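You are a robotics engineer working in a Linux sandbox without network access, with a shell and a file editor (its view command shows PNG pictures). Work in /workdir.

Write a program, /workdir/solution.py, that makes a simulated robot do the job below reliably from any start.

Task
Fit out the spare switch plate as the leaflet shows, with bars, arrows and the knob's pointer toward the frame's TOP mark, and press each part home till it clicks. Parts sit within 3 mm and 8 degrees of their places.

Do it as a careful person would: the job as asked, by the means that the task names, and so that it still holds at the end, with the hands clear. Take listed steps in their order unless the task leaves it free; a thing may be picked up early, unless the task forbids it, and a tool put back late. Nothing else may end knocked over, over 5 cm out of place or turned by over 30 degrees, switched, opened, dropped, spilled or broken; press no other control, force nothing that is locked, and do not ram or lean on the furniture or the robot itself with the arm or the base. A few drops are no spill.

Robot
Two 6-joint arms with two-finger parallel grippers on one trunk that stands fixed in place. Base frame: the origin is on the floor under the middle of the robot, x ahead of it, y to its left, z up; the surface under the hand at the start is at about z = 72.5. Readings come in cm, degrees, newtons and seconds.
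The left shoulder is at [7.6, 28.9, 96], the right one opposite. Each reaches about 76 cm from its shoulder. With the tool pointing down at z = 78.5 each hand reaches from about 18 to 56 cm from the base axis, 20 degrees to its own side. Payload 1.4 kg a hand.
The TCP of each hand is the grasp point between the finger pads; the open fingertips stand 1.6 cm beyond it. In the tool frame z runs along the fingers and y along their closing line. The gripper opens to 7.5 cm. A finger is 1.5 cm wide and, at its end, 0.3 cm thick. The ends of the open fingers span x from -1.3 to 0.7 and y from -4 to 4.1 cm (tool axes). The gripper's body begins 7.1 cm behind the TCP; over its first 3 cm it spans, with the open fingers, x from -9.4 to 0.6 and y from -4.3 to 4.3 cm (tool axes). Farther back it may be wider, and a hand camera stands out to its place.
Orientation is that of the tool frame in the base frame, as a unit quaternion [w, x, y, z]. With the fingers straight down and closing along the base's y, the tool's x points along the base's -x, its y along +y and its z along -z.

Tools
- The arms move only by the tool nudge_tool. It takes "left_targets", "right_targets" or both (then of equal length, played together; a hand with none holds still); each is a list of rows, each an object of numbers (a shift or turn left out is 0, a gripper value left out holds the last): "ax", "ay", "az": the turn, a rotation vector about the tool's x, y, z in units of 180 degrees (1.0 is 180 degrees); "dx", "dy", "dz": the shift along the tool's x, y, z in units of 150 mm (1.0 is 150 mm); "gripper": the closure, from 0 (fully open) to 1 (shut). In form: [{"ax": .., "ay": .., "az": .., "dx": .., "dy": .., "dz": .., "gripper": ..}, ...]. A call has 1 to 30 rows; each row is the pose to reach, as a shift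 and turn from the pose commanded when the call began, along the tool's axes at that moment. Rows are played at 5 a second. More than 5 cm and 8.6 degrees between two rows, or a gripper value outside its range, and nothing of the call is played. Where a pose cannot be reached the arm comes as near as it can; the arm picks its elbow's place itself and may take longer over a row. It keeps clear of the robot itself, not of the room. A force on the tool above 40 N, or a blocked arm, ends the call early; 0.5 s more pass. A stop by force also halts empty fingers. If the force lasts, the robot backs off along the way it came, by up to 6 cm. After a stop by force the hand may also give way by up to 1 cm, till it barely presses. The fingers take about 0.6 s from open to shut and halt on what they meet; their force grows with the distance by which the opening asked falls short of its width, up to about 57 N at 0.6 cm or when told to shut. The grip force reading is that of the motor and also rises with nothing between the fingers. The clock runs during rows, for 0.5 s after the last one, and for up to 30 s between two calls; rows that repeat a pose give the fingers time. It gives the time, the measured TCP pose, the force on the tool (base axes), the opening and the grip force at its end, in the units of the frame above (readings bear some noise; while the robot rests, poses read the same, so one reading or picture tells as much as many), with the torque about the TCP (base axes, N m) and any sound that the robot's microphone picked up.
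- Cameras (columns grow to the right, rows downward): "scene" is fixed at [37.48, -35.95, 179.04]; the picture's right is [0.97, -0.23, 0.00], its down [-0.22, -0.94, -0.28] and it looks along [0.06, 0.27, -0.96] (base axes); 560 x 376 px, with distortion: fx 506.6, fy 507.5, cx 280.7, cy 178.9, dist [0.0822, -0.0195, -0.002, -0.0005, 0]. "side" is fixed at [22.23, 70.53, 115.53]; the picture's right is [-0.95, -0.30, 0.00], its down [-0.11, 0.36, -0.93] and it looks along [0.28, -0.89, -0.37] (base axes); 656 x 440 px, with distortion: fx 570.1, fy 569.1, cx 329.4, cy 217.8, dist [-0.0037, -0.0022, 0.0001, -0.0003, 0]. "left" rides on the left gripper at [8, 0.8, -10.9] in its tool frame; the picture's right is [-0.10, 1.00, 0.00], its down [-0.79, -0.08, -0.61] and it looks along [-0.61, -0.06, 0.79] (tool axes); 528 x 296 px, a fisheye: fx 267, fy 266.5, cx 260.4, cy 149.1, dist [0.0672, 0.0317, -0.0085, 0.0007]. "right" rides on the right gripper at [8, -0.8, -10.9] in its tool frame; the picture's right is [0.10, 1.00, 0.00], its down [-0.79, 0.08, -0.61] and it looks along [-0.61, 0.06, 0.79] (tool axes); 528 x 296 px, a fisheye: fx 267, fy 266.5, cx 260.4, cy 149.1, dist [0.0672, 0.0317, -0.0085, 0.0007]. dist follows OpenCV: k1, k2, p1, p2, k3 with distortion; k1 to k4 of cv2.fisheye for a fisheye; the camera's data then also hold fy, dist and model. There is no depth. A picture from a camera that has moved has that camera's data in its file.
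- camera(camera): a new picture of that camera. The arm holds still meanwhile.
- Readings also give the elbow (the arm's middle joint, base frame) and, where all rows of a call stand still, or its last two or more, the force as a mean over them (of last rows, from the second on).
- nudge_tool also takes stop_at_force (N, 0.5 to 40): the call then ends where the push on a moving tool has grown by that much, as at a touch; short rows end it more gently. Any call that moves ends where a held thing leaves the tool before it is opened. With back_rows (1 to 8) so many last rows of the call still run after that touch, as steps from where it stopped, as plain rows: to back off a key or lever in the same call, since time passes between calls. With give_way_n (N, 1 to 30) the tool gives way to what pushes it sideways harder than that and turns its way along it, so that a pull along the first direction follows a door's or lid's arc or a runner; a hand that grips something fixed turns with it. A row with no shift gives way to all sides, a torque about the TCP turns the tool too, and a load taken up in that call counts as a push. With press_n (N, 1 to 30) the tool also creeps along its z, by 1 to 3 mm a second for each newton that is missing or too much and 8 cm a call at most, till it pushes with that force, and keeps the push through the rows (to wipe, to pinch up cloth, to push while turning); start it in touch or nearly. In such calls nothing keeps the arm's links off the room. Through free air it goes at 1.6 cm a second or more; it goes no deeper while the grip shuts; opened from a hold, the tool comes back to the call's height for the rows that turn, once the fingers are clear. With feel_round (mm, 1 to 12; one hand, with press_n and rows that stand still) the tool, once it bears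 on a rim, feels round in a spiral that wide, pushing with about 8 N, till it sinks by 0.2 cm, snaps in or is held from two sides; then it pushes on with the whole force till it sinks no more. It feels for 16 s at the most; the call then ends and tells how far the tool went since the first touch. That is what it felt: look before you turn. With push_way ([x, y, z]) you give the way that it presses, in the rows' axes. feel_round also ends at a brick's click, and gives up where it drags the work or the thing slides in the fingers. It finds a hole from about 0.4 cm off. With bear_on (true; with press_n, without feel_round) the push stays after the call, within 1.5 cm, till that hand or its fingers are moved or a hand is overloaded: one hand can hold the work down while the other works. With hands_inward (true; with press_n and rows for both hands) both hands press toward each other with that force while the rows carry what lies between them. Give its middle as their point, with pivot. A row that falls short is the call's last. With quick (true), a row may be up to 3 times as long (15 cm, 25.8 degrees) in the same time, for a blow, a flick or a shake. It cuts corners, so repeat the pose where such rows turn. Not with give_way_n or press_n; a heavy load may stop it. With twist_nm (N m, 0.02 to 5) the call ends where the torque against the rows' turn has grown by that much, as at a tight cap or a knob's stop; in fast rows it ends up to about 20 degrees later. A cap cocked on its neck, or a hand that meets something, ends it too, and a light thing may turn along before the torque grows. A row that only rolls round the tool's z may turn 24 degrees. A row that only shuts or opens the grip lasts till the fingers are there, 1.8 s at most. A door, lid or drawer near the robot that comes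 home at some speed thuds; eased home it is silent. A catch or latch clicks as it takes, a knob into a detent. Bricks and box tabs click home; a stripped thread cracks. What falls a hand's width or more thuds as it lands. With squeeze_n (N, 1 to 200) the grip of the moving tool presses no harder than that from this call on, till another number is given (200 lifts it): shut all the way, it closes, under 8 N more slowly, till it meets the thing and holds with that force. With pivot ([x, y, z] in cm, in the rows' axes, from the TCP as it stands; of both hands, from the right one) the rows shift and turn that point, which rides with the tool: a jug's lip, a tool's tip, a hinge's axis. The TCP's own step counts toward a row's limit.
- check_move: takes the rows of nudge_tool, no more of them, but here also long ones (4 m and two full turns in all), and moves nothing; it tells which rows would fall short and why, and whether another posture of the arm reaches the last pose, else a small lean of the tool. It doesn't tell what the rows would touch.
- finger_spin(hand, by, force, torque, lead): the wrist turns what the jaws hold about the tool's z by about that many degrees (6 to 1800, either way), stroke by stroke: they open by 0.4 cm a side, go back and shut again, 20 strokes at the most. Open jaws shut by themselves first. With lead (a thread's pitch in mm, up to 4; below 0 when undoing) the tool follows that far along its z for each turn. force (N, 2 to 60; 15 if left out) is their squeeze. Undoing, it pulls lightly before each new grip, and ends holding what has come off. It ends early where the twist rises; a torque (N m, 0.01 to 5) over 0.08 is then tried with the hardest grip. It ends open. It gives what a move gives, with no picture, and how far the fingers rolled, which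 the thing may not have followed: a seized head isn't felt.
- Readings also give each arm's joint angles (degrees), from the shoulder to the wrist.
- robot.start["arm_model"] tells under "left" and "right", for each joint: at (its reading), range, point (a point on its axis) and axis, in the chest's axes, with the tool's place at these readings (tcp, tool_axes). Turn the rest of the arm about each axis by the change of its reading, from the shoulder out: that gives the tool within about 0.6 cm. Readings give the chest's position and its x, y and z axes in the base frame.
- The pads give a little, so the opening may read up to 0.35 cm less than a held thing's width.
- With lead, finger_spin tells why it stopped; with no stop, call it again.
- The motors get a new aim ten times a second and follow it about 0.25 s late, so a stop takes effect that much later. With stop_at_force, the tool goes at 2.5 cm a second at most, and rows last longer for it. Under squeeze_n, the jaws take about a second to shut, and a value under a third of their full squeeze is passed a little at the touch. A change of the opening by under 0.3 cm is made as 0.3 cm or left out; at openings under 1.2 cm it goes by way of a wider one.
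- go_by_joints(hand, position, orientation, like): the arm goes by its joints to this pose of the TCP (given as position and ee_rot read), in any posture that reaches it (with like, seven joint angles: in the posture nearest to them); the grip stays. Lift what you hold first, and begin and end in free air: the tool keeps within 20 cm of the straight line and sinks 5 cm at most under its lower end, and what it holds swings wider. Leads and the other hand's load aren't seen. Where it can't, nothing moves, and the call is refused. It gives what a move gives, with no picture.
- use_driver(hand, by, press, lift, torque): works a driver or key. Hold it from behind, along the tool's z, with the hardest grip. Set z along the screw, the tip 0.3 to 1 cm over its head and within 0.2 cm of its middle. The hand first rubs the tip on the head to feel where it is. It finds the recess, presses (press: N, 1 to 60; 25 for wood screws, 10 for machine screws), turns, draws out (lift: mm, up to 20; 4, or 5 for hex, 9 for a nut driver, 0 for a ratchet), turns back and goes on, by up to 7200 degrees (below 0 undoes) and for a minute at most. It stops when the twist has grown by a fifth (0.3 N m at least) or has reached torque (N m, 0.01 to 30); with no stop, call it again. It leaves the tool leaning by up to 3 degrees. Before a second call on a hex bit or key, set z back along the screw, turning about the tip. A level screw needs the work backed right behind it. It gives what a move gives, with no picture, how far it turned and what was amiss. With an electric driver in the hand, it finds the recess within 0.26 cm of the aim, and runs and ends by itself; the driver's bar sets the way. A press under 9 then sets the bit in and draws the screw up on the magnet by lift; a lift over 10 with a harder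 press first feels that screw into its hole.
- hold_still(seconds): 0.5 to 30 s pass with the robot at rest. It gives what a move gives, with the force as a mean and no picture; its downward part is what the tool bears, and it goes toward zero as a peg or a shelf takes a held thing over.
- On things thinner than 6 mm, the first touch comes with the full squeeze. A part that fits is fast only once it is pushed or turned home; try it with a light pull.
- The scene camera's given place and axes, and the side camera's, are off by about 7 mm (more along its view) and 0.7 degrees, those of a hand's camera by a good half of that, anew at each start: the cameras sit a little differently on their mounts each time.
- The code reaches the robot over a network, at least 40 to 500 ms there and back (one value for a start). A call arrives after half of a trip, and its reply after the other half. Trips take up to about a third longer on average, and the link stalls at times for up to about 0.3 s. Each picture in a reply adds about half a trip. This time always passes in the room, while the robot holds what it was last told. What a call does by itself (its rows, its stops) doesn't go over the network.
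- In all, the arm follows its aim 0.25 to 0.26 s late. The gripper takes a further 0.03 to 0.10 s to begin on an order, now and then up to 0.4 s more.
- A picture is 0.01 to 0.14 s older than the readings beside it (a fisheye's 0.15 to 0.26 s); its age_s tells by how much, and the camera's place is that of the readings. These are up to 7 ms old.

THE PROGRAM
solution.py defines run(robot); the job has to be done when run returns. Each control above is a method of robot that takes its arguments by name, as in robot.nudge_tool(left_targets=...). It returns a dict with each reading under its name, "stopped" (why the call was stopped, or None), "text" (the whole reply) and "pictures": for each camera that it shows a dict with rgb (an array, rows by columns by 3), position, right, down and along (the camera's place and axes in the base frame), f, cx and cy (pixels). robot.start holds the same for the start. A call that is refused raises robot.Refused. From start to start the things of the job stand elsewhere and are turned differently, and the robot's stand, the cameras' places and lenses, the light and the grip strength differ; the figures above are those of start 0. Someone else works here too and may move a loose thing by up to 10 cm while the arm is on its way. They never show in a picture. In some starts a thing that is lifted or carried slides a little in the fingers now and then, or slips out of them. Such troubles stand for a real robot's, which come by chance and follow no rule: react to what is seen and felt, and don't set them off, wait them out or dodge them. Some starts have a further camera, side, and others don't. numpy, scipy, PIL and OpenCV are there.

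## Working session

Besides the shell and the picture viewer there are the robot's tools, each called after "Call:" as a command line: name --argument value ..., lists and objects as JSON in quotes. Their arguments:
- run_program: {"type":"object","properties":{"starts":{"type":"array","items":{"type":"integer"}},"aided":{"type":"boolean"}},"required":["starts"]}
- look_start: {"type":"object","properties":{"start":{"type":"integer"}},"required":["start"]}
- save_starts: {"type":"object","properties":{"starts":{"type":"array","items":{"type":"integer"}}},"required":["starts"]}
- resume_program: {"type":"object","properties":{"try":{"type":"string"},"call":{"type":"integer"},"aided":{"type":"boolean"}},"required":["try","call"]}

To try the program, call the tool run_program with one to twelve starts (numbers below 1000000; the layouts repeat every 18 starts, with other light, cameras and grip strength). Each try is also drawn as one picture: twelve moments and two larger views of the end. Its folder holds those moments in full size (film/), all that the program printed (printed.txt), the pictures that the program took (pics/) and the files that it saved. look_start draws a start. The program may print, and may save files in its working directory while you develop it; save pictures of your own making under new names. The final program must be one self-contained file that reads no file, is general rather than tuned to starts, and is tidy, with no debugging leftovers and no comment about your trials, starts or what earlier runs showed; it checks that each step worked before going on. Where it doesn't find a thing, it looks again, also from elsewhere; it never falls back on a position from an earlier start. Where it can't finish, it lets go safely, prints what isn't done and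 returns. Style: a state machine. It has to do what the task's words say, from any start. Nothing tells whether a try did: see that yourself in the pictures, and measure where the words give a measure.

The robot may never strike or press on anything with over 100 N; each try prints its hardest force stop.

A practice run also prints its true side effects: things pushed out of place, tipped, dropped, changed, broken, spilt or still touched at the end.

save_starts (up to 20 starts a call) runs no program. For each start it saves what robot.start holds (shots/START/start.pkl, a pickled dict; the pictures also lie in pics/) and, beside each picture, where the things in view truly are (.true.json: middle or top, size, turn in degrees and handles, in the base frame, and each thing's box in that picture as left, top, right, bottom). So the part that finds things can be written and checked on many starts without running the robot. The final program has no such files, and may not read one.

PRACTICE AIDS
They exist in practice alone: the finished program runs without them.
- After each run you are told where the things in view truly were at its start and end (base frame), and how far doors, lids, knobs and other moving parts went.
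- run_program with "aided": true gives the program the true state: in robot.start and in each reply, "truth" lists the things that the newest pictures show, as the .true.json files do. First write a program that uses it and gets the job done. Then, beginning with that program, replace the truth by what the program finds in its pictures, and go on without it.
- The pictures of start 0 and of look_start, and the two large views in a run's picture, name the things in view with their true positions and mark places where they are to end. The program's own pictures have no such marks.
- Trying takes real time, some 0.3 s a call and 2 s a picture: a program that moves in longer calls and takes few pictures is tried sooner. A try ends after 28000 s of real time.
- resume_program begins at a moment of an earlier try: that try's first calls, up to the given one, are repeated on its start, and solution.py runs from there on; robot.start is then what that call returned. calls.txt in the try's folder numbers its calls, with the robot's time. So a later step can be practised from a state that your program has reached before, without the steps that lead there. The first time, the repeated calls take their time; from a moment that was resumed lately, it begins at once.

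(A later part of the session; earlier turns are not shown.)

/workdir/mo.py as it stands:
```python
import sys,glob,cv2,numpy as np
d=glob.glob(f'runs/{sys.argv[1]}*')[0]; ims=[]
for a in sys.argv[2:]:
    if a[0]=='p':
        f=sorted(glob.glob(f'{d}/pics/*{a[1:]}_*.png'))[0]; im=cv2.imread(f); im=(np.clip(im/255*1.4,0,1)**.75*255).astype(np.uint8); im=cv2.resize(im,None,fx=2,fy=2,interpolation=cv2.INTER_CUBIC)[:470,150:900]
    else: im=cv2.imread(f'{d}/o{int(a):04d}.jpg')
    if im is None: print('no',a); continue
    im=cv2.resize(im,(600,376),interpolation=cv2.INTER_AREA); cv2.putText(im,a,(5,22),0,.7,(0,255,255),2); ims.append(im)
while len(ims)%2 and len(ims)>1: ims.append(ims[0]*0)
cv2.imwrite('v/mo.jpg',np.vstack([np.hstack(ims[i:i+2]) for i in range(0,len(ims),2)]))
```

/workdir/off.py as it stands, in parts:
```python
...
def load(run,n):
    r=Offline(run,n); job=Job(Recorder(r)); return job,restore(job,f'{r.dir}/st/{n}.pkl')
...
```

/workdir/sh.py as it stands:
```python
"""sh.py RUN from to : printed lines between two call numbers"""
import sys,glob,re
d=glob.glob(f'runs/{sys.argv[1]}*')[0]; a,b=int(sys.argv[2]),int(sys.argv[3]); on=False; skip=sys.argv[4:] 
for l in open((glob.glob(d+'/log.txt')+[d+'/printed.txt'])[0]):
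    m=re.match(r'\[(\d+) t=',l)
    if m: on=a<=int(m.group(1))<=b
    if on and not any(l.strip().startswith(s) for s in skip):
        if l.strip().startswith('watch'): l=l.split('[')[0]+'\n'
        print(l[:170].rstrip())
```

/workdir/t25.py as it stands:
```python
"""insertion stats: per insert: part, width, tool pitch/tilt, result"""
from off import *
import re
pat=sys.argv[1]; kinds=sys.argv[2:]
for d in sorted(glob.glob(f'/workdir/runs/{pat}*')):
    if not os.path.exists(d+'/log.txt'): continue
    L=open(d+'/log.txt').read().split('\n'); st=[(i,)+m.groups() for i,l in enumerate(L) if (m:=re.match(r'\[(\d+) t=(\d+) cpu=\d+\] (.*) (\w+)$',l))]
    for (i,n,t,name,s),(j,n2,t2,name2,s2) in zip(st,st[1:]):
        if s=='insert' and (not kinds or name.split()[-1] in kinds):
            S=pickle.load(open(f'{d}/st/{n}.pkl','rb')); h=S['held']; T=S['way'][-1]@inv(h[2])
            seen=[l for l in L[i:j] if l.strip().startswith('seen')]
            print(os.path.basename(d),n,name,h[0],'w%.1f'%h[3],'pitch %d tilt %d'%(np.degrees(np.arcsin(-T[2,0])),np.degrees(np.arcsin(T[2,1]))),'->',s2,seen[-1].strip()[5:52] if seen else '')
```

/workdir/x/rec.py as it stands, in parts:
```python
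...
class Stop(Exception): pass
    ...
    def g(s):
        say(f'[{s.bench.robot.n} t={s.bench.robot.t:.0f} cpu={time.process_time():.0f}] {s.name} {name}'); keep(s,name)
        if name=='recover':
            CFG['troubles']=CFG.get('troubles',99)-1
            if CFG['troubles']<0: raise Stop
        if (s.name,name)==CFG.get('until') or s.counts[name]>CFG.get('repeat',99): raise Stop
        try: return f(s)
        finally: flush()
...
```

Call:
run_program --starts '[43,55,26]'

```text
start 43: the program ran to its end; ended at 578 s after 296 calls; force stops 0; side effects: none; picture: runs/031_start43/film.png
truly, at the start (base frame, cm): socket module middle [38.7, 15.4, 74.1], turned -156.0 degrees; fan regulator middle [31.1, 19.3, 74.5], turned 146.0 degrees; blank module middle [63.2, -19.4, 73.5], turned 82.0 degrees; blue switch module middle [44.8, -10.7, 73.5], turned -50.0 degrees; blue barred rocker middle [55.6, -29.7, 74.6], turned -88.0 degrees; yellow switch module middle [39.0, -1.1, 73.5], turned 16.0 degrees; yellow barred rocker middle [55.3, -19.3, 74.6], turned -88.0 degrees; red switch module middle [36.8, -12.3, 73.5], turned -12.0 degrees; red barred rocker middle [55.4, -24.5, 74.6], turned -88.0 degrees; regulator knob middle [70.7, 3.7, 73.2], turned -46.0 degrees; socket guard middle [38.4, 7.0, 73.6], turned -127.0 degrees; plate cover middle [59.1, 19.5, 75.7], turned -84.0 degrees; cover rest middle [59.1, 19.5, 73.9], turned -84.0 degrees; cream towel middle [61.4, -53.7, 74.3], its own corners [[50.8, -58.3, 73.0], [59.9, -61.4, 73.0], [73.3, -65.0, 72.9], [52.8, -54.1, 78.2]], 32% lying open; rocker board middle [55.4, -24.5, 73.5], turned -88.0 degrees
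truly, at the end (base frame, cm): socket module middle [48.0, 19.5, 75.7], turned -90.0 degrees; fan regulator middle [22.0, 21.4, 74.5], turned 148.0 degrees; blank module middle [63.2, -19.4, 73.5], turned 82.0 degrees; blue switch module middle [44.8, -10.7, 73.5], turned -50.0 degrees; blue barred rocker middle [55.6, -29.7, 74.6], turned -88.0 degrees; yellow switch module middle [39.0, -1.1, 73.5], turned 16.0 degrees; yellow barred rocker middle [55.3, -19.3, 74.6], turned -88.0 degrees; red switch module middle [36.8, -12.3, 73.5], turned -12.0 degrees; red barred rocker middle [55.4, -24.5, 74.6], turned -88.0 degrees; regulator knob middle [70.7, 3.7, 73.2], turned -46.0 degrees; socket guard middle [38.4, 7.0, 73.6], turned -127.0 degrees; plate cover middle [59.1, 19.5, 75.7], turned -84.0 degrees; rocker board middle [55.4, -24.5, 73.5], turned -88.0 degrees; cover rest middle [59.1, 19.5, 73.9], turned -84.0 degrees; switch plate leaflet middle [88.0, 2.5, 85.8], turned -91.0 degrees
regulator @102: sv lk gr sv(116) lk sv(124) lk(133) gr sv(143) lk(149) sv(152) SWEEP(161) lk(202) sv(206) lk(211) SWEEP(214) lk(239) gr(243) sv(248) lk(253) sv(256) SWEEP(265) lk(289) gr(292) FETCH(292) <regulator: no hand can reach it> RECOVER(292) sv(293) lk(296) <STOPPED>

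start 55: the program ran to its end; ended at 1811 s after 1058 calls; force stops 0; side effects: none; picture: runs/031_start55/film.png
truly, at the start (base frame, cm): socket module middle [40.5, -20.4, 74.1], turned 91.0 degrees; fan regulator middle [43.8, 22.1, 74.5], turned -97.0 degrees; blank module middle [45.6, -42.4, 73.5], turned -137.0 degrees; blue switch module middle [47.0, -12.3, 73.5], turned 58.0 degrees; blue barred rocker middle [66.0, -40.8, 74.6], turned -77.0 degrees; yellow switch module middle [49.6, -28.4, 73.5], turned 82.0 degrees; yellow barred rocker middle [63.6, -30.6, 74.6], turned -77.0 degrees; red switch module middle [61.8, -21.1, 73.5], turned -140.0 degrees; red barred rocker middle [64.8, -35.7, 74.6], turned -77.0 degrees; regulator knob middle [37.2, 1.1, 73.2], turned -98.0 degrees; socket guard middle [54.5, -15.0, 73.6], turned 136.0 degrees; plate cover middle [66.7, -0.5, 75.7], turned -92.0 degrees; rocker board middle [64.8, -35.7, 73.5], turned -77.0 degrees
truly, at the end (base frame, cm): socket module middle [53.0, 9.5, 75.7], turned -90.0 degrees; fan regulator middle [53.0, 2.8, 76.2], turned -90.0 degrees; blank module middle [53.0, -5.1, 75.7], turned -90.0 degrees; blue switch module middle [53.0, 6.2, 75.9], turned 91.0 degrees; blue barred rocker middle [53.0, 6.2, 77.7], turned -89.0 degrees; yellow switch module middle [53.0, -0.6, 75.9], turned -90.0 degrees; yellow barred rocker middle [53.0, -0.6, 77.7], turned -90.0 degrees; red switch module middle [53.0, -2.9, 75.9], turned -90.0 degrees; red barred rocker middle [53.0, -2.9, 77.7], turned -89.0 degrees; regulator knob middle [53.0, 2.8, 78.1], turned -90.0 degrees; socket guard middle [53.0, 9.5, 77.7], turned -91.0 degrees; plate cover middle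 [53.0, 2.8, 76.9], turned -90.0 degrees
socket @49: sv lk gr ca sd lk gr <socket: stopped in row 5 (left hand): the held thing left the tool> RECOVER(98) sv(100) lk(107) gr(111) ca in(130) pr * ck
red switch @339: sv lk gr ca sd lk gr ca in ca(401) in(406) pr * ck
blue rocker @575: sv lk gr ca sd lk gr ca ga in ca(657) sd(668) lk(673) gr(677) ca(694) ga(699) in(709) pr * ck
None @1055: FIN(1055) <The switch plate is fitted out.>

start 26: the program ran to its end; ended at 1415 s after 801 calls; force stops 1, the hardest at 40 N; side effects: none; picture: runs/031_start26/film.png
truly, at the start (base frame, cm): socket module middle [32.0, 6.3, 74.1], turned -116.0 degrees; fan regulator middle [45.5, 33.6, 74.5], turned 99.0 degrees; blank module middle [41.7, -22.5, 73.5], turned 87.0 degrees; blue switch module middle [58.0, 6.9, 73.5], turned 173.0 degrees; blue barred rocker middle [60.5, -15.0, 74.6], turned -85.0 degrees; yellow switch module middle [61.9, -24.6, 73.5], turned 30.0 degrees; yellow barred rocker middle [59.7, -4.7, 74.6], turned -85.0 degrees; red switch module middle [49.5, -7.1, 73.5], turned 116.0 degrees; red barred rocker middle [60.1, -9.9, 74.6], turned -85.0 degrees; regulator knob middle [27.6, 17.4, 73.2], turned -19.0 degrees; socket guard middle [43.7, 0.1, 73.6], turned -42.0 degrees; plate cover middle [61.5, 27.0, 75.7], turned -92.0 degrees; cover rest middle [61.5, 27.0, 73.9], turned -92.0 degrees; cream towel middle [61.4, -48.7, 74.3], its own corners [[50.8, -53.3, 73.0], [59.9, -56.4, 73.0], [73.3, -60.0, 72.9], [52.8, -49.1, 78.2]], 32% lying open
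truly, at the end (base frame, cm): socket module middle [48.0, 24.5, 75.7], turned -89.0 degrees; fan regulator middle [48.0, 17.8, 76.2], turned -90.0 degrees; blank module middle [48.0, 9.9, 75.7], turned -90.0 degrees; blue switch module middle [48.0, 21.2, 75.9], turned 90.0 degrees; blue barred rocker middle [60.5, -15.0, 74.6], turned -85.0 degrees; yellow switch module middle [48.0, 14.4, 75.9], turned 90.0 degrees; yellow barred rocker middle [59.7, -4.7, 74.6], turned -85.0 degrees; red switch module middle [48.0, 12.2, 75.9], turned -90.0 degrees; red barred rocker middle [60.1, -9.9, 74.6], turned -85.0 degrees; regulator knob middle [27.6, 17.4, 73.2], turned -19.0 degrees; socket guard middle [43.7, 0.1, 73.6], turned -42.0 degrees; plate cover middle [48.4, 17.8, 77.4], turned -91.0 degrees; cover rest middle [61.5, 27.0, 73.9], turned -92.0 degrees; rocker board middle [60.1, -9.9, 73.5], turned -85.0 degrees; switch plate leaflet middle [83.5, 1.9, 85.8], turned -82.0 degrees
blue switch @147: sv lk gr ca sd lk gr ca sd(195) lk(200) gr(203) ca(215) in pr * ck
red switch @326: sv lk gr ca ca sd lk gr ca(374) in pr * ck
cover @484: sv lk gr ca in pr ck pr(541) ck(556) pr(559) ck(562) gr ca in(596) pr(610) ck(625) pr(628) ck(643) pr(646) ck(661) gr(664) ca(679) in(684) pr(697) ck(700) pr(703) ck(706) gr(715) ca(730) in(735) pr(750) ck(765) gr(768) ca(781) in(786) pr(801) <STOPPED>
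```

```bash
cd /workdir; python3 sh.py 031_start43 102 300 settle around camera | cut -c1-220 | head -120
```

```text
[102 t=173 cpu=17] socket choose
[102 t=173 cpu=17] regulator survey
    recheck regulator:-0.47/0.14 board:0.62/0.03 board:0.63/0.01 yellow rocker:0.71/0.02
    regulator 0.5103284195061956
[107 t=181 cpu=19] regulator look
    observe regulator [('regulator', 0.23, 0.21), ('regulator', 0.36, 0.44), ('blank', 0.36, 0.25), ('knob', 0.34, 0.19)]
[111 t=191 cpu=21] regulator grasp
    pick left 4.47 [-35.08  35.05 109.61   1.6   21.34 -28.07] [-0.53  0.    2.18] [-0.71  0.   -0.71]
    observe regulator [('regulator', 0.22, 0.46)]
[116 t=203 cpu=22] regulator survey
    recheck board:0.62/0.03 board:0.62/0.01 guard:0.69/0.01 yellow rocker:0.7/0.02
    regulator 0.6141828736118133
[121 t=212 cpu=24] regulator look
    observe regulator [('regulator', 0.07, 0.29), ('regulator', 0.25, 0.08), ('blank', 0.39, 0.24), ('knob', 0.5, 0.3)]
[124 t=220 cpu=26] regulator survey
    recheck blue rocker:0.41/0.41 board:0.62/0.02 board:0.62/0.02 guard:0.7/0.02
    blue rocker 0.5542669246452194
    regulator 0.6179464511674404
[133 t=238 cpu=30] regulator look
    observe regulator [('regulator', 0.21, 0.24), ('regulator', 0.42, 0.33), ('blank', 0.46, 0.48), ('knob', 0.43, 0.43)]
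[136 t=248 cpu=32] regulator grasp
    pick right 4.47 [ 51.15  51.77  78.4   16.02 -33.83  35.68] [0.45 0.   2.12] [ 0.61  0.   -0.79]
    observe regulator [('regulator', 0.24, 0.48)]
[143 t=271 cpu=33] regulator survey
    recheck blue rocker:0.46/0.49 blue rocker:0.54/0.5 yellow rocker:0.7/0.03 yellow rocker:0.71/0.04
    regulator 0.6451513009243639
[149 t=282 cpu=35] regulator look
    observe regulator [('regulator', 0.15, 0.18), ('regulator', 0.25, 0.15), ('blank', 0.36, 0.26), ('knob', 0.32, 0.12)]
[152 t=292 cpu=38] regulator survey
    recheck blue rocker:0.41/0.44 blue rocker:0.48/0.5 blue rocker:0.54/0.03 yellow rocker:0.68/0.03
[161 t=311 cpu=43] regulator sweep
    regulator 0.5254682363787586
[202 t=388 cpu=58] regulator look
    observe regulator [('regulator', 0.26, 0.19), ('regulator', 0.3, 0.14), ('blank', 0.36, 0.29), ('knob', 0.34, 0.19)]
[206 t=395 cpu=59] regulator survey
    recheck blue rocker:0.45/0.47 blue rocker:0.47/0.53 yellow rocker:0.72/0.02 guard:0.73/0.02
    regulator 0.6133887147903441
[211 t=405 cpu=61] regulator look
    observe regulator [('regulator', 0.14, 0.23), ('regulator', 0.52, 0.49), ('blank', 0.29, 0.37), ('knob', 0.55, 0.49)]
[214 t=414 cpu=63] regulator sweep
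    regulator 0.6907479449016962
[239 t=457 cpu=69] regulator look
    observe regulator [('regulator', 0.16, 0.16), ('regulator', 0.39, 0.51), ('blank', 0.27, 0.12), ('knob', 0.21, 0.17)]
[243 t=471 cpu=71] regulator grasp
    pick left 4.47 [-24.4   54.02  68.13  51.48 -35.97  76.87] [-0.53  0.    2.18] [-0.71  0.   -0.71]
    observe regulator [('regulator', -0.29, 0.12)]
[248 t=486 cpu=72] regulator survey
    recheck knob:0.2/0.55 blue rocker:0.5/0.5 blue rocker:0.56/0.49 yellow rocker:0.71/0.03
    regulator 0.5818232634301898
    knob 0.8053624734282494
[253 t=496 cpu=75] regulator look
    observe regulator [('regulator', 0.15, 0.22), ('regulator', 0.31, 0.38), ('blank', 0.53, 0.55), ('knob', 0.49, 0.43)]
[256 t=506 cpu=78] regulator survey
    recheck blue rocker:0.48/0.45 blue rocker:0.49/0.45 blue rocker:0.5/0.52 yellow rocker:0.68/0.02
[265 t=524 cpu=81] regulator sweep
    regulator 0.6798568439483642
[289 t=564 cpu=89] regulator look
    observe regulator [('regulator', 0.51, 0.72), ('regulator', 0.32, 0.47), ('blank', 0.28, 0.36), ('knob', 0.39, 0.46)]
[292 t=570 cpu=91] regulator grasp
[292 t=570 cpu=92] regulator fetch
regulator: no hand can reach it
[292 t=570 cpu=92] regulator recover
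[293 t=575 cpu=92] regulator survey
    recheck blue rocker:0.52/0.46 guard:0.72/0.01 yellow rocker:0.73/0.01 red rocker:0.79/0.01
[296 t=577 cpu=92] regulator look
STOPPED
```

View /workdir/runs/031_start43/film.png

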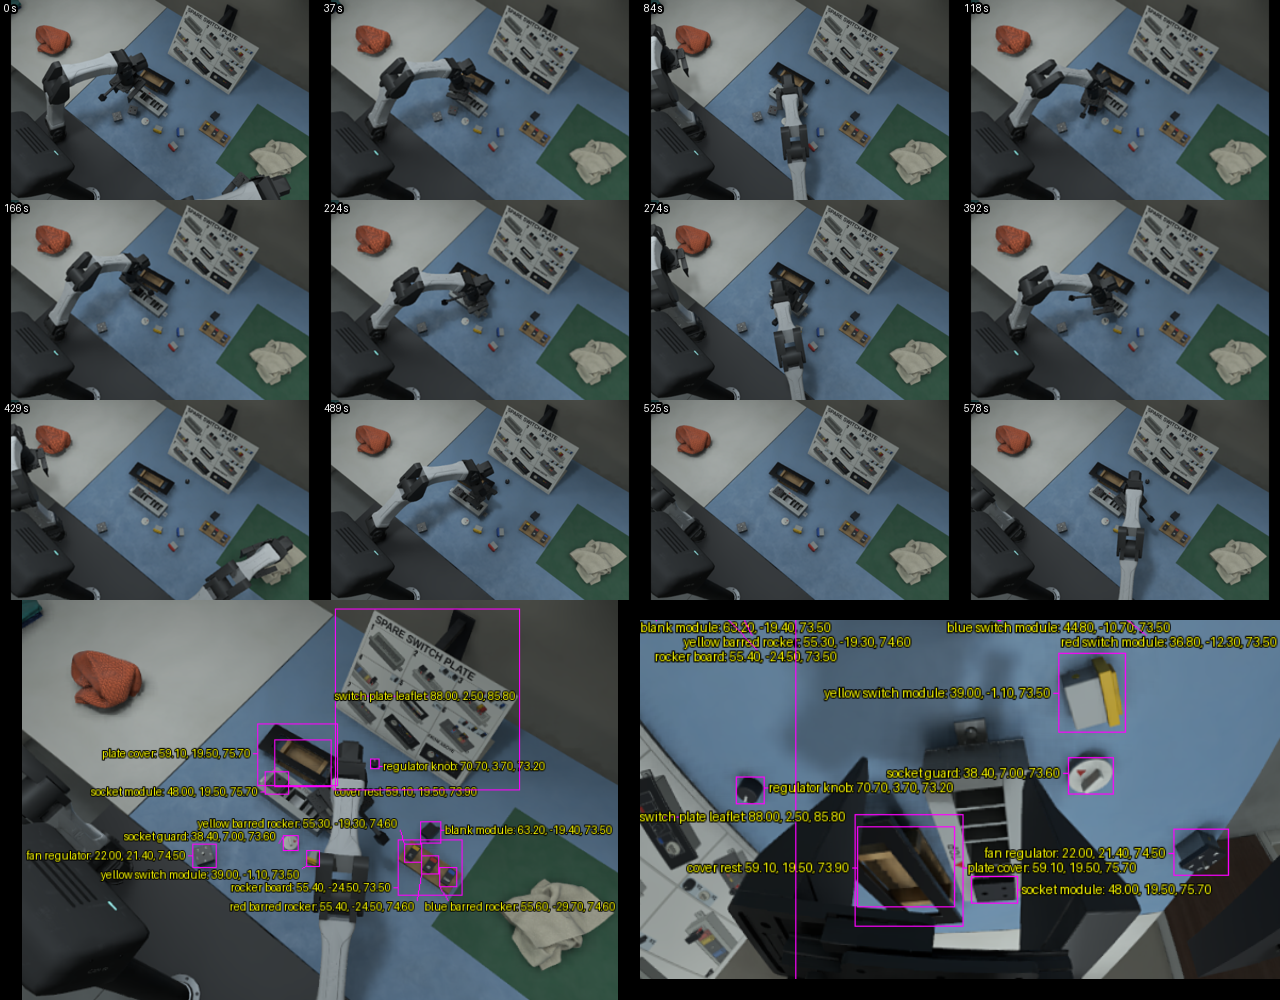

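```bash
cd /workdir; python3 - <<'E'
import pickle,glob,numpy as np,os
np.set_printoptions(precision=1,suppress=True)
for n in (107,111,121,133,149,202,211,239,253,289,292):
    d=pickle.load(open(f'runs/031_start43/st/{n}.pkl','rb')); T=d['things'].get('regulator'); print(n,d['state'],None if T is None else (T[:3,3],T[2,:3]))
E
python3 sh.py 031_start26 484 800 settle around camera recheck bearing "press " | cut -c1-200 | head -150
```

```text
107 look (array([43.5,  5.1, 78.5]), array([0. , 1. , 0.1]))
111 grasp (array([47.7,  6.9, 77.9]), array([1. , 0. , 0.1]))
121 look (array([43.6,  5.1, 78.3]), array([-0. , -1. ,  0.1]))
133 look (array([47.1,  6.7, 80.3]), array([ 0.4, -0. , -0.9]))
149 look (array([43.4,  6.8, 78.3]), array([ 1. , -0. ,  0.1]))
202 look (array([41.2,  9.2, 80.3]), array([ 0. , -0.4, -0.9]))
211 look (array([43.6,  5.1, 78.3]), array([-0. , -1. ,  0.1]))
239 look (array([47.5,  1.3, 74.5]), array([ 1. , -0. ,  0.1]))
253 look (array([43.6,  5.1, 78.5]), array([0. , 1. , 0.1]))
289 look (array([47.6,  1.3, 74.5]), array([1. , 0. , 0.1]))
292 recover (array([47.6,  2.2, 74.5]), array([1. , 0. , 0.1]))
[484 t=884 cpu=54] blank choose
[484 t=884 cpu=54] cover survey
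[486 t=886 cpu=54] cover look
    observe cover [('cover', 0.86, 0.94), ('cover', 0.86, 0.94)]
[489 t=891 cpu=55] cover grasp
    pick left 2.1828721663081683 [-8.45 62.34 58.55 52.1   0.93 83.73] [ 0.05 -3.36  0.06] [-0.    0.14 -0.99]
    observe cover [('cover', 0.8, 0.87)]
    observe cover [('cover', 0.88, 0.94)]
    gripped [ 0.07 -0.05 -0.01] 2.08
[504 t=921 cpu=56] cover carry
    held [0.88, 0.88] [-0.02  0.02 -0.21  1.17  1.05 -0.62] 2.08
    held [0.8, 0.81] [-0.    0.01 -0.04  0.29  0.05  0.07] 2.08
[509 t=927 cpu=56] cover insert
    watch True 0.96 176
    watch True 0.88 171
    hover [ 0.1  -0.16 -0.2  -0.49 -0.52 -0.46]
    on [ 0.29  0.5   1.1  -5.6   1.32  0.02] [-2.0, 0.3, 2.2]
    watch True 1.0 172
    seen [-0.36  0.2   1.03 -4.38  0.87 -0.42] [-1.8, 0.5, 3.1]
[523 t=948 cpu=57] cover press
    tips left [-19.04  47.97  80.23  50.21  -7.87  70.93]
    in line or loose [(0.83, 0.88), (0.97, 1.0)] [ 0.    0.02  0.8   0.19  2.3  -0.51] [ 0.3   0.04  0.7  -0.02  2.99 -0.72]
    inspect cover 0.97 1.0 171 [ 0.34  0.05  0.61 -0.09  2.58 -0.75]
[538 t=968 cpu=58] cover check
    in line or loose [(0.88, 0.93), (0.95, 0.99)] [ 0.01  0.01  0.76  0.04  2.34 -0.26] [ 0.5   0.02  0.58  0.01  3.17 -0.26]
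    inspect cover 0.88 0.83 199 [ 0.01  0.01  0.69  0.17  2.   -0.26]
[541 t=971 cpu=59] cover press
    tips left [-11.44  45.63  84.96  47.38  -8.34  68.85]
    in line or loose [(0.77, 0.82), (0.82, 0.87)] [-0.01 -0.01  0.67 -2.77  2.23 -0.64] [ 0.41  0.01  0.61 -2.55  3.22 -0.29]
    inspect cover 0.77 0.8 254 [-0.01 -0.01  0.69 -3.25  2.39 -0.65]
[556 t=992 cpu=61] cover check
    in line or loose [(0.75, 0.8), (0.82, 0.87)] [-0.01 -0.01  0.6  -2.08  2.02 -0.76] [ 0.47 -0.    0.52 -1.07  2.98 -0.42]
    inspect cover 0.75 0.8 249 [-0.01 -0.01  0.64 -2.5   2.35 -0.65]
[559 t=996 cpu=62] cover press
    tips left [-26.2   52.5   71.99  54.26  -8.27  74.15]
    in line or loose [(0.69, 0.76), (0.83, 0.9)] [0.01 0.01 0.72 3.77 1.26 0.08] [ 0.41  0.03  0.59  0.23  2.76 -0.25]
    inspect cover 0.83 0.89 165 [ 0.42  0.03  0.6   0.18  2.59 -0.28]
[562 t=1001 cpu=63] cover check
    in line or loose [(0.71, 0.77), (0.82, 0.89)] [ 0.   -0.    0.64  2.05  0.89  0.43] [ 0.49  0.03  0.58  0.22  2.73 -0.29]
    inspect cover 0.71 0.73 182 [ 0.   -0.01  0.54  1.24  0.46  0.57]
[565 t=1005 cpu=64] cover grasp
    pick left 2.2032572088794358 [  -8.62   70.09   40.93   83.87   -5.36 -109.76] [ 1.15  3.27 -0.12] [ 0.   -0.28 -0.96]
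    observe cover [('cover', 0.71, 0.85)]
    observe cover [('cover', 0.69, 0.82)]
    gripped [-0.03 -0.02 -0.14] 2.36
[590 t=1066 cpu=65] cover carry
    held [0.67, 0.61] [ 0.63  0.    0.27 -1.57 -2.76  6.91] 2.28
    held [0.78, 0.77] [ 0.17  0.03  0.09 -0.03 -0.58 -0.9 ] 2.24
[596 t=1076 cpu=66] cover insert
    watch True 0.93 214
    watch True 0.9 216
    hover [-0.04  0.24 -0.03  0.69  0.04  0.57]
    on [-0.2  -0.51  0.93  5.96 -1.53  0.08] [-4.1, 0.5, 3.6]
    watch True 0.79 179
    seen [ 0.12 -0.23  0.67  4.73 -0.21 -0.23] [-2.1, -0.7, 1.4]
[610 t=1098 cpu=67] cover press
    tips left [-15.85  44.91  85.51  43.55 -14.38  63.46]
    in line or loose [(0.69, 0.75), (0.9, 0.95)] [-0.    0.05  0.25  4.95  0.45 -0.51] [ 0.22 -0.22  0.71  7.17 -0.67 -0.84]
    inspect cover 0.9 0.95 298 [ 0.19 -0.26  0.62  7.33 -0.07 -0.62]
[625 t=1118 cpu=68] cover check
    in line or loose [(0.89, 0.94), (0.92, 0.96)] [-0.02  0.07  0.72 -6.21  1.46 -0.03] [ 0.25 -0.2   0.71  7.21 -0.99 -0.55]
    inspect cover 0.89 0.96 291 [-0.01  0.07  0.62 -6.59  0.84 -0.21]
[628 t=1121 cpu=69] cover press
    tips left [-11.3   45.63  84.73  47.49  -8.1   68.9 ]
    in line or loose [(0.71, 0.76), (0.84, 0.89)] [-0.    0.06  0.1   1.88  0.26 -0.54] [-0.07  0.21  0.43 -7.16 -0.1  -0.64]
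    inspect cover 0.84 0.9 379 [-0.13  0.24  0.52 -7.22  0.2  -0.43]
[643 t=1143 cpu=71] cover check
    in line or loose [(0.65, 0.7), (0.87, 0.92)] [-0.    0.05  0.25  2.05  0.11 -0.54] [-0.09  0.23  0.52 -7.37  0.12 -0.44]
    inspect cover 0.87 0.91 372 [-0.09  0.23  0.53 -7.43  0.28 -0.45]
[646 t=1146 cpu=73] cover press
    tips left [-26.14  52.34  71.91  54.67  -8.05  73.99]
    in line or loose [(0.92, 0.98), (0.91, 0.97)] [-0.01  0.02  0.54 -5.13  0.2   1.  ] [-0.06  0.18  0.63 -6.18  0.47  0.11]
    inspect cover 0.92 0.98 139 [-0.01  0.02  0.51 -5.31  0.    0.68]
[661 t=1168 cpu=74] cover check
    in line or loose [(0.92, 0.98), (0.91, 0.97)] [0.   0.01 0.34 0.31 0.69 0.37] [-0.02  0.    0.24  0.29  0.18  0.45]
    inspect cover 0.92 0.98 140 [0.01 0.01 0.3  0.28 0.49 0.41]
[664 t=1171 cpu=74] cover grasp
    pick left 2.2032572088794358 [-26.15  35.55 106.86  25.62   6.63  62.87] [ 0.05 -3.27 -0.12] [-0.    0.28 -0.96]
    observe cover [('cover', 0.97, 1.0)]
    observe cover [('cover', 0.85, 0.91)]
    gripped [-0.06  0.03  0.04] 2.12
[679 t=1205 cpu=80] cover carry
    held [0.72, 0.72] [-0.08 -0.06 -0.11  0.13 -0.96  1.7 ] 2.12
    held [0.78, 0.81] [ 0.09 -0.01 -0.1   0.36 -0.01 -0.14] 2.12
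[684 t=1210 cpu=80] cover insert
    watch True 0.99 216
    watch True 0.9 206
    hover [ 0.06 -0.13 -0.25 -0.49 -0.04  0.5 ]
    on [ 0.31  0.35  1.17 -6.07  1.3   0.23] [-2.3, 0.8, 2.5]
    watch True 0.88 225
    seen [ 0.14  0.41  0.99 -3.95 -0.36 -0.66] [-2.2, -0.7, 2.9]
[697 t=1230 cpu=81] cover press
    tips left [-15.82  44.95  85.44  43.6  -14.46  63.44]
    in line or loose [(0.47, 0.55), (0.92, 0.97)] [-0.01  0.01  0.99 -1.67  1.14 -0.07] [-0.09  0.49  0.56 -8.19  0.37 -0.61]
    inspect cover 0.92 0.97 316 [-0.08  0.5   0.52 -8.27  0.21 -0.59]
[700 t=1233 cpu=83] cover check
    in line or loose [(0.83, 0.89), (0.9, 0.95)] [-0.01 -0.    0.62 -7.88  0.55 -0.08] [-0.07  0.12  0.44 -8.79 -0.2  -0.43]
    inspect cover 0.83 0.92 259 [-0.    0.03  0.48 -8.19  0.19 -0.45]
[703 t=1238 cpu=85] cover press
    tips left [-11.27  45.74  84.48  47.28  -7.59  68.86]
    in line or loose [(0.54, 0.62), (0.81, 0.86)] [-0.03  0.07  0.74 -2.18  1.48 -0.1 ] [ 0.    0.48  0.44 -7.91  0.19 -0.62]
    inspect cover 0.81 0.86 387 [-0.06  0.45  0.51 -7.97  0.31 -0.52]
[706 t=1244 cpu=87] cover check
    in line or loose [(0.69, 0.75), (0.83, 0.89)] [-0.    0.15  0.09  9.19 -0.89 -1.22] [ 0.03  0.5   0.44 -8.25  0.3  -0.6 ]
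    inspect cover 0.83 0.88 392 [-0.03  0.49  0.49 -8.26  0.38 -0.51]
    in line or loose [(0.66, 0.79), (0.78, 0.9)] [ 0.02  0.03 -0.13  4.   -1.73  0.02] [-0.1   0.45  0.42 -9.29 -0.05 -0.71]
    inspect cover 0.78 0.91 180 [-0.1   0.45  0.46 -9.2   0.09 -0.57]
    in line or loose [(0.52, 0.54), (0.86, 0.95)] [ 0.02 -0.02 -0.35 -6.29 -3.85  1.32] [ 0.01  0.42  0.34 -7.53 -0.35 -0.53]
    inspect cover 0.86 0.94 235 [-0.02  0.44  0.38 -7.6  -0.2  -0.5 ]
[715 t=1259 cpu=91] cover grasp
    pick left 2.1828721663081683 [-22.74  44.26  87.36  48.93   0.01  67.99] [ 0.05 -3.36  0.06] [-0.    0.14 -0.99]
    observe cover [('cover', 0.94, 0.97)]
    observe cover [('cover', 0.89, 0.94)]
    gripped [ 0.05 -0.1   0.06] 2.08
[730 t=1291 cpu=93] cover carry
    held [0.74, 0.72] [-0.02  0.03 -0.11  1.18  1.3  -0.48] 2.08
    held [0.76, 0.8] [-0.01  0.01 -0.07  0.38  0.37 -0.22] 2.08
[735 t=1296 cpu=93] cover insert
    watch True 0.95 176
    watch True 0.95 156
    hover [-0.    0.04  0.24  0.12 -0.24 -0.35]
    on [ 0.29  0.3   0.9  -6.05  1.54  0.01] [0.4, 0.4, 1.5]
    watch True 0.85 165
    seen [-0.02  0.12  0.92 -4.51  0.36 -0.71] [0.1, -1.1, 2.8]
[750 t=1321 cpu=94] cover press
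    tips left [-23.    49.48  77.04  48.26 -14.96  66.41]
    in line or loose [(0.84, 0.9), (0.89, 0.95)] [-0.01  0.01  0.59 -6.2   0.32 -0.23] [-0.05  0.19  0.64 -6.85  0.49 -1.36]
    inspect cover 0.84 0.9 156 [-0.    0.01  0.53 -6.4   0.   -0.43]
[765 t=1342 cpu=95] cover check
    in line or loose [(0.93, 0.98), (0.94, 0.99)] [-0.01  0.    0.37  0.09  0.84  0.11] [-0.03  0.01  0.4   0.05  0.88  0.05]
    inspect cover 0.93 0.97 154 [ 0.   -0.    0.32  0.04  0.63  0.11]
[768 t=1345 cpu=96] cover grasp
    pick left 2.1828721663081683 [ -9.08  59.68  59.45  68.13  -1.63 -98.06] [-0.05  3.36  0.06] [ 0.   -0.14 -0.99]
    observe cover [('cover', 0.89, 0.93)]
    observe cover [('cover', 0.69, 0.75)]
    gripped [-0.08  0.07 -0.1 ] 2.04
[781 t=1379 cpu=102] cover carry
    held [0.87, 0.87] [-0.01 -0.02 -0.12  1.16  0.45 -0.6 ] 2.04
    held [0.71, 0.71] [ 0.01 -0.03  0.   -0.24 -0.42  0.28] 2.04
[786 t=1389 cpu=103] cover insert
    watch True 0.92 153
    watch True 0.96 172
    hover [-0.02 -0.    0.04 -0.07 -0.21  0.07]
    on [-0.29 -0.42  1.27  5.77 -1.54  0.2 ] [-0.1, 0.7, 4.1]
    watch True 0.94 168
    seen [-0.06 -0.31  1.07  4.39 -0.27 -0.68] [-3.2, 1.5, 4.5]
```

```bash
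cd /workdir; cat > t32.py <<'E'
"""merits of close looks"""
import glob,re,sys,collections,numpy as np
R=collections.defaultdict(list)
for f in sorted(glob.glob(f'/workdir/runs/{sys.argv[1]}*/log.txt')):
    if 'start43' in f: continue
    for l in open(f):
        m=re.match(r'    observe (.*?) (\[.*\])',l)
        if m:
            o=eval(m.group(2)); b=max((x for x in o if x[0]==m.group(1)),key=lambda x:x[1]); R[m.group(1).split()[-1],len(o)>1].append((b[1],b[2],f[14:25]))
for k,v in sorted(R.items()): v.sort(); print(k,len(v),'median',v[len(v)//2][:2],v[:5])
E
python3 t32.py '0[23][891]'
```

```text
('blank', False) 17 median (0.58, 0.75) [(0.34, 0.39, '029_start23'), (0.35, 0.5, '029_start23'), (0.46, 0.87, '031_start26'), (0.49, 0.69, '029_start20'), (0.51, 0.87, '029_start37')]
('blank', True) 17 median (0.68, 0.84) [(0.41, 0.67, '029_start20'), (0.42, 0.52, '029_start23'), (0.47, 0.69, '029_start25'), (0.49, 0.66, '029_start23'), (0.63, 0.79, '029_start25')]
('cover', False) 20 median (0.81, 0.91) [(0.63, 0.73, '029_start20'), (0.66, 0.74, '029_start20'), (0.69, 0.75, '031_start26'), (0.69, 0.82, '031_start26'), (0.71, 0.85, '031_start26')]
('cover', True) 9 median (0.84, 0.95) [(0.74, 0.85, '029_start20'), (0.75, 0.92, '029_start23'), (0.81, 0.94, '029_start21'), (0.82, 0.88, '029_start25'), (0.84, 0.95, '029_start37')]
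('guard', False) 8 median (0.98, 0.91) [(0.59, 0.83, '029_start21'), (0.84, 0.85, '029_start24'), (0.93, 0.93, '029_start23'), (0.94, 0.94, '031_start55'), (0.98, 0.91, '031_start55')]
('guard', True) 8 median (0.81, 0.9) [(0.36, 0.63, '031_start55'), (0.46, 0.79, '029_start21'), (0.55, 0.84, '031_start55'), (0.69, 0.85, '029_start23'), (0.81, 0.9, '029_start21')]
('knob', False) 12 median (0.85, 0.93) [(0.47, 0.84, '029_start25'), (0.6, 0.76, '029_start25'), (0.64, 0.8, '029_start25'), (0.65, 0.82, '029_start25'), (0.66, 0.83, '029_start25')]
('knob', True) 14 median (0.83, 1.0) [(-0.28, 0.1, '029_start25'), (-0.12, 0.3, '029_start25'), (0.7, 0.81, '031_start55'), (0.71, 0.92, '029_start25'), (0.74, 0.82, '029_start23')]
('regulator', False) 8 median (0.94, 0.92) [(0.75, 0.76, '031_start26'), (0.82, 0.78, '029_start24'), (0.9, 0.88, '029_start23'), (0.91, 0.87, '029_start25'), (0.94, 0.92, '029_start20')]
('regulator', True) 8 median (0.91, 0.93) [(0.73, 0.7, '029_start20'), (0.76, 0.77, '029_start23'), (0.82, 0.78, '029_start24'), (0.85, 0.89, '029_start25'), (0.91, 0.93, '031_start55')]
('rocker', False) 35 median (0.92, 0.94) [(0.59, 0.66, '031_start55'), (0.63, 0.81, '029_start23'), (0.66, 0.89, '029_start20'), (0.73, 0.84, '031_start55'), (0.73, 0.94, '029_start23')]
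('rocker', True) 29 median (0.89, 0.92) [(0.69, 0.81, '029_start24'), (0.71, 0.78, '029_start25'), (0.74, 0.83, '029_start24'), (0.74, 0.99, '029_start20'), (0.77, 0.84, '029_start23')]
('socket', False) 15 median (0.91, 0.9) [(-0.32, 0.11, '029_start20'), (0.8, 0.89, '029_start24'), (0.84, 0.8, '029_start20'), (0.85, 0.88, '029_start20'), (0.88, 0.94, '031_start55')]
('socket', True) 15 median (0.82, 0.85) [(0.64, 0.71, '029_start20'), (0.71, 0.68, '029_start20'), (0.72, 0.82, '029_start20'), (0.76, 0.79, '029_start24'), (0.8, 0.78, '029_start37')]
('switch', False) 43 median (0.8, 0.91) [(0.51, 0.61, '029_start25'), (0.53, 0.73, '029_start23'), (0.54, 0.63, '029_start23'), (0.56, 0.8, '029_start20'), (0.57, 0.69, '031_start26')]
('switch', True) 43 median (0.78, 0.82) [(0.44, 0.61, '029_start23'), (0.44, 0.63, '029_start20'), (0.53, 0.69, '029_start37'), (0.54, 0.65, '029_start25'), (0.55, 0.63, '029_start24')]
```

```bash
cd /workdir; python3 sh.py 031_start26 646 664 settle around camera recheck bearing | cut -c1-200; python3 sh.py 031_start26 750 768 settle around camera recheck bearing | cut -c1-200; python3 t25.py '0[23][891]' cover | cut -c1-230; grep -h -A14 "cover press$" runs/031_start55/log.txt runs/029_start2[1345]/log.txt | grep -E "press|inspect" | cut -c1-150
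```

```text
[646 t=1146 cpu=73] cover press
    tips left [-26.14  52.34  71.91  54.67  -8.05  73.99]
    in line or loose [(0.92, 0.98), (0.91, 0.97)] [-0.01  0.02  0.54 -5.13  0.2   1.  ] [-0.06  0.18  0.63 -6.18  0.47  0.11]
    inspect cover 0.92 0.98 139 [-0.01  0.02  0.51 -5.31  0.    0.68]
    press 5 [49.25 12.96 77.9 ] [4.3, -1.6, 3.9] 0
    press 11 [49.16 12.88 77.77] [-4.7, 2.6, 10.2] 0
    press 16 [49.13 12.87 77.7 ] [1.8, 0.4, 15.1] 0
    press 20 [49.16 12.98 77.63] [1.9, -1.2, 18.2] 0
    press 24 [49.06 13.03 77.54] [2.6, -1.3, 23.1] 0
    press 27 [48.93 13.14 77.39] [2.8, -1.1, 26.1] 0
    press 30 [48.89 13.13 77.31] [2.9, -1.0, 29.4] 0
    press 33 [48.67 13.18 76.87] [-1.6, 1.0, 30.1] 0
[661 t=1168 cpu=74] cover check
    in line or loose [(0.92, 0.98), (0.91, 0.97)] [0.   0.01 0.34 0.31 0.69 0.37] [-0.02  0.    0.24  0.29  0.18  0.45]
    inspect cover 0.92 0.98 140 [0.01 0.01 0.3  0.28 0.49 0.41]
[664 t=1171 cpu=74] cover grasp
    pick left 2.2032572088794358 [-26.15  35.55 106.86  25.62   6.63  62.87] [ 0.05 -3.27 -0.12] [-0.    0.28 -0.96]
    observe cover [('cover', 0.97, 1.0)]
    observe cover [('cover', 0.85, 0.91)]
    gripped [-0.06  0.03  0.04] 2.12
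[750 t=1321 cpu=94] cover press
    tips left [-23.    49.48  77.04  48.26 -14.96  66.41]
    in line or loose [(0.84, 0.9), (0.89, 0.95)] [-0.01  0.01  0.59 -6.2   0.32 -0.23] [-0.05  0.19  0.64 -6.85  0.49 -1.36]
    inspect cover 0.84 0.9 156 [-0.    0.01  0.53 -6.4   0.   -0.43]
    press 5 [48.96 12.45 77.24] [-5.1, 1.8, 5.1] 0
    press 11 [48.94 12.58 77.1 ] [4.2, -1.2, 12.3] 0
    press 16 [48.87 12.57 77.04] [4.5, -1.8, 15.9] 0
    press 20 [48.8  12.57 76.98] [4.9, -2.1, 19.7] 0
    press 24 [48.57 12.61 76.78] [4.8, -0.6, 22.9] 0
    press 27 [48.53 12.69 76.72] [2.9, -0.2, 25.3] 0
    press 30 [48.39 12.77 76.39] [0.8, -0.4, 27.4] 0
    press 33 [48.31 12.78 76.2 ] [1.9, -0.2, 30.9] 0
[765 t=1342 cpu=95] cover check
    in line or loose [(0.93, 0.98), (0.94, 0.99)] [-0.01  0.    0.37  0.09  0.84  0.11] [-0.03  0.01  0.4   0.05  0.88  0.05]
    inspect cover 0.93 0.97 154 [ 0.   -0.    0.32  0.04  0.63  0.11]
[768 t=1345 cpu=96] cover grasp
    pick left 2.1828721663081683 [ -9.08  59.68  59.45  68.13  -1.63 -98.06] [-0.05  3.36  0.06] [ 0.   -0.14 -0.99]
    observe cover [('cover', 0.89, 0.93)]
    observe cover [('cover', 0.69, 0.75)]
    gripped [-0.08  0.07 -0.1 ] 2.04
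029_start20 374 cover left w2.0 pitch 0 tilt -2 -> press [-0.07  0.03  0.7   4.11  1.34 -0.67] [1.0, -0.
029_start20 445 cover left w2.1 pitch -4 tilt -3 -> press [-0.25  0.07  0.98 -4.78  0.92 -0.39] [-1.8, 1.
029_start21 302 cover left w2.1 pitch -7 tilt -11 -> press [ 0.03 -0.15  1.03 -5.45 -1.13 -0.62] [1.7, -0.
029_start23 344 cover left w2.1 pitch 1 tilt 10 -> press [ 0.19 -0.14  0.69  4.46 -0.46 -0.57] [0.3, -1.
029_start24 352 cover left w2.1 pitch 1 tilt 10 -> press [ 0.11 -0.16  0.8   4.87 -0.26 -0.45] [-0.4, -0
029_start25 328 cover left w2.1 pitch 0 tilt 2 -> press [ 0.05  0.07  0.55 -3.9  -0.34 -0.39] [4.0, -2.
031_start26 509 cover left w2.1 pitch 1 tilt 3 -> press [-0.36  0.2   1.03 -4.38  0.87 -0.42] [-1.8, 0.
031_start26 596 cover left w2.3 pitch -2 tilt 8 -> press [ 0.12 -0.23  0.67  4.73 -0.21 -0.23] [-2.1, -0
031_start26 684 cover left w2.1 pitch 0 tilt 10 -> press [ 0.14  0.41  0.99 -3.95 -0.36 -0.66] [-2.2, -0
031_start26 735 cover left w2.1 pitch 1 tilt 3 -> press [-0.02  0.12  0.92 -4.51  0.36 -0.71] [0.1, -1.
031_start26 786 cover left w2.0 pitch 0 tilt 2 -> press [-0.06 -0.31  1.07  4.39 -0.27 -0.68] [-3.2, 1.
031_start55 545 cover right w2.0 pitch 13 tilt -20 -> press [-0.37  0.04  0.58 -5.25 -0.07 -0.1 ] [-2.1, -1
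[560 t=964 cpu=69] cover press
    inspect cover 0.92 0.99 155 [-0.    0.    0.22 -0.77 -0.06 -0.13]
    press 5 [53.37  3.12 77.27] [5.1, 2.7, 3.6] 0
    press 11 [53.22  3.05 76.95] [5.4, 3.8, 9.3] 0
    press 16 [52.98  3.02 76.75] [2.1, 1.8, 14.8] 0
    press 20 [52.81  3.12 76.54] [-2.8, -1.7, 18.0] 0
    inspect cover 0.89 0.99 147 [-0.   -0.01  0.08 -0.3  -0.24  0.29]
[312 t=676 cpu=56] cover press
    inspect cover 0.91 0.97 182 [-0.    0.01  0.27 -1.78  0.52 -0.33]
    press 5 [53.39  1.62 77.31] [2.8, -1.7, 4.0] 0
    press 11 [53.28  1.7  77.17] [3.7, -1.0, 10.4] 0
    press 16 [53.16  1.78 76.97] [5.5, -0.5, 15.0] 1
    inspect cover 0.91 0.99 149 [ 0.    0.    0.07 -0.64  0.51 -0.21]
[353 t=712 cpu=64] cover press
    inspect cover 0.89 0.98 153 [ 0.    0.01  0.18 -0.2  -0.08  0.28]
    press 5 [48.26  7.08 77.39] [2.9, -0.9, 4.7] 0
    press 11 [48.16  7.09 77.25] [-5.1, 3.2, 10.2] 0
    press 16 [48.05  7.04 77.15] [3.8, -0.5, 15.4] 0
    press 20 [48.03  7.11 77.05] [3.6, -0.9, 19.4] 0
    press 24 [47.92  7.18 76.89] [1.9, 1.2, 24.3] 1
    inspect cover 0.91 1.0 148 [ 0.    0.01 -0.03 -0.35  0.2   0.17]
[362 t=761 cpu=63] cover press
    inspect cover 0.92 0.96 161 [ 0.    0.02  0.27 -0.64  0.08 -0.13]
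    press 5 [47.94  6.75 77.51] [4.3, -2.9, 3.3] 0
    press 11 [47.78  6.66 77.29] [0.0, 1.0, 7.5] 0
    press 16 [47.74  6.61 77.07] [5.8, -2.2, 13.7] 0
    press 20 [47.66  6.61 76.91] [0.8, 1.2, 17.1] 0
    press 24 [47.64  6.64 76.8 ] [1.2, 0.4, 20.4] 0
    press 27 [47.47  6.74 76.59] [2.7, -1.0, 24.6] 1
[337 t=783 cpu=57] cover press
    inspect cover 0.95 0.99 150 [ 0.01  0.02  0.17 -0.4   0.02 -0.3 ]
    press 5 [47.18 13.56 77.31] [-2.7, 1.1, 4.1] 0
    press 11 [47.09 13.51 77.18] [-2.6, 1.4, 10.5] 0
    press 16 [46.99 13.43 77.02] [2.8, -0.6, 14.9] 0
    press 20 [46.95 13.41 76.94] [-1.4, 0.8, 17.9] 0
    press 24 [46.9  13.44 76.86] [2.2, 0.3, 23.5] 0
    press 27 [46.76 13.52 76.68] [1.7, 0.0, 26.0] 0
    press 30 [46.74 13.52 76.58] [3.4, -0.1, 29.2] 1
```

```bash
cd /workdir; ls runs/031_start26/o0{52,53,66,76}*.jpg; python3 mo.py 031_start26 522 540 663 767
```

```text
runs/031_start26/o0520.jpg
runs/031_start26/o0526.jpg
runs/031_start26/o0664.jpg
runs/031_start26/o0669.jpg
runs/031_start26/o0768.jpg
no 522
no 540
no 663
no 767ls: cannot access 'runs/031_start26/o053*.jpg': No such file or directory
[ WARN:0@0.006] global loadsave.cpp:275 findDecoder imread_('runs/031_start26/o0522.jpg'): can't open/read file: check file path/integrity
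[ WARN:0@0.006] global loadsave.cpp:275 findDecoder imread_('runs/031_start26/o0540.jpg'): can't open/read file: check file path/integrity
[ WARN:0@0.006] global loadsave.cpp:275 findDecoder imread_('runs/031_start26/o0663.jpg'): can't open/read file: check file path/integrity
[ WARN:0@0.006] global loadsave.cpp:275 findDecoder imread_('runs/031_start26/o0767.jpg'): can't open/read file: check file path/integrity
Traceback (most recent call last):
  File "/workdir/mo.py", line 10, in <module>
    cv2.imwrite('v/mo.jpg',np.vstack([np.hstack(ims[i:i+2]) for i in range(0,len(ims),2)]))
                           ~~~~~~~~~^^^^^^^^^^^^^^^^^^^^^^^^^^^^^^^^^^^^^^^^^^^^^^^^^^^^^^
ValueError: need at least one array to concatenate
```

```bash
cd /workdir; cat > t33.py <<'E'
"""inspect before a press (clicked or not) and after"""
import glob,re,sys,collections,numpy as np
R=collections.defaultdict(list)
for f in sorted(glob.glob(f'/workdir/runs/{sys.argv[1]}*/log.txt')):
    if 'start26' in f or '028_start19' in f: continue
    blocks=re.split(r'\n(?=\[\d+ t=)',open(f).read())
    for a,b in zip(blocks,blocks[1:]):
        h=a.split('\n')[0]
        if h.endswith(' press'):
            k=h.split()[-2]; g=lambda s:[np.array(m.split(),float) for m in re.findall(r'    inspect .*\[(.*)\]',s)]
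            if g(a) and g(b): R[k].append((g(a)[0],g(b)[-1],'snap' in a))
for k,v in R.items():
    print(k); print('  before z',np.sort([x[0][2] for x in v if x[2]]),'no click:',[x[0][2] for x in v if not x[2]]); print('  tilt',np.sort([np.hypot(*x[0][3:5]) for x in v]).round(0)[-8:]); print('  after z',np.sort([x[1][2] for x in v if x[2]]))
E
python3 t33.py '0[23][891]' | cut -c1-250
```

```text
socket
  before z [0.15 0.2  0.21 0.25 0.27 0.27 0.27 0.37] no click: []
  tilt [0. 1. 1. 1. 1. 1. 1. 1.]
  after z [0.08 0.09 0.1  0.11 0.11 0.14 0.15 0.22]
regulator
  before z [0.16 0.16 0.17 0.18 0.19 0.21 0.29] no click: []
  tilt [0. 1. 1. 1. 1. 1. 1.]
  after z [0.01 0.03 0.04 0.05 0.07 0.07 0.2 ]
switch
  before z [1.45 1.46 1.48 1.49 1.49 1.5  1.51 1.52 1.54 1.54 1.55 1.57 1.58 1.6
 1.62 1.63 1.64 1.66 1.68 1.8 ] no click: [np.float64(1.65), np.float64(0.15)]
  tilt [6. 6. 7. 7. 7. 7. 7. 8.]
  after z [0.04 0.07 0.07 0.07 0.08 0.08 0.09 0.1  0.1  0.11 0.14 0.16 0.17 0.19
 0.2  0.23 0.24 0.24 0.25 0.26]
blank
  before z [1.38 1.49 1.52 1.54 1.58 1.64 1.66] no click: []
  tilt [2. 3. 3. 4. 4. 6. 6.]
  after z [0.   0.02 0.04 0.08 0.16 0.19 0.2 ]
cover
  before z [0.17 0.18 0.22 0.27 0.27] no click: [np.float64(0.16), np.float64(-0.0), np.float64(-0.02), np.float64(0.43), np.float64(0.34), np.float64(0.39)]
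  tilt [0. 1. 1. 1. 1. 1. 2. 2.]
  after z [-0.03  0.01  0.07  0.07  0.08]
rocker
  before z [0.11 0.14 0.16 0.18 0.18 0.18 0.19 0.21 0.22 0.22 0.23 0.23 0.24 0.24
 0.32] no click: []
  tilt [1. 1. 1. 1. 1. 1. 2. 3.]
  after z [-0.1  -0.02  0.02  0.06  0.07  0.07  0.07  0.07  0.07  0.07  0.08  0.09
  0.09  0.09  0.15]
guard
  before z [0.09 0.11 0.15 0.16 0.17] no click: []
  tilt [0. 0. 0. 1. 1.]
  after z [-0.06 -0.02 -0.01  0.03  0.03]
knob
  before z [0.05 0.08 0.09 0.12] no click: []
  tilt [0. 1. 1. 1.]
  after z [-0.03 -0.03 -0.03  0.07]
```

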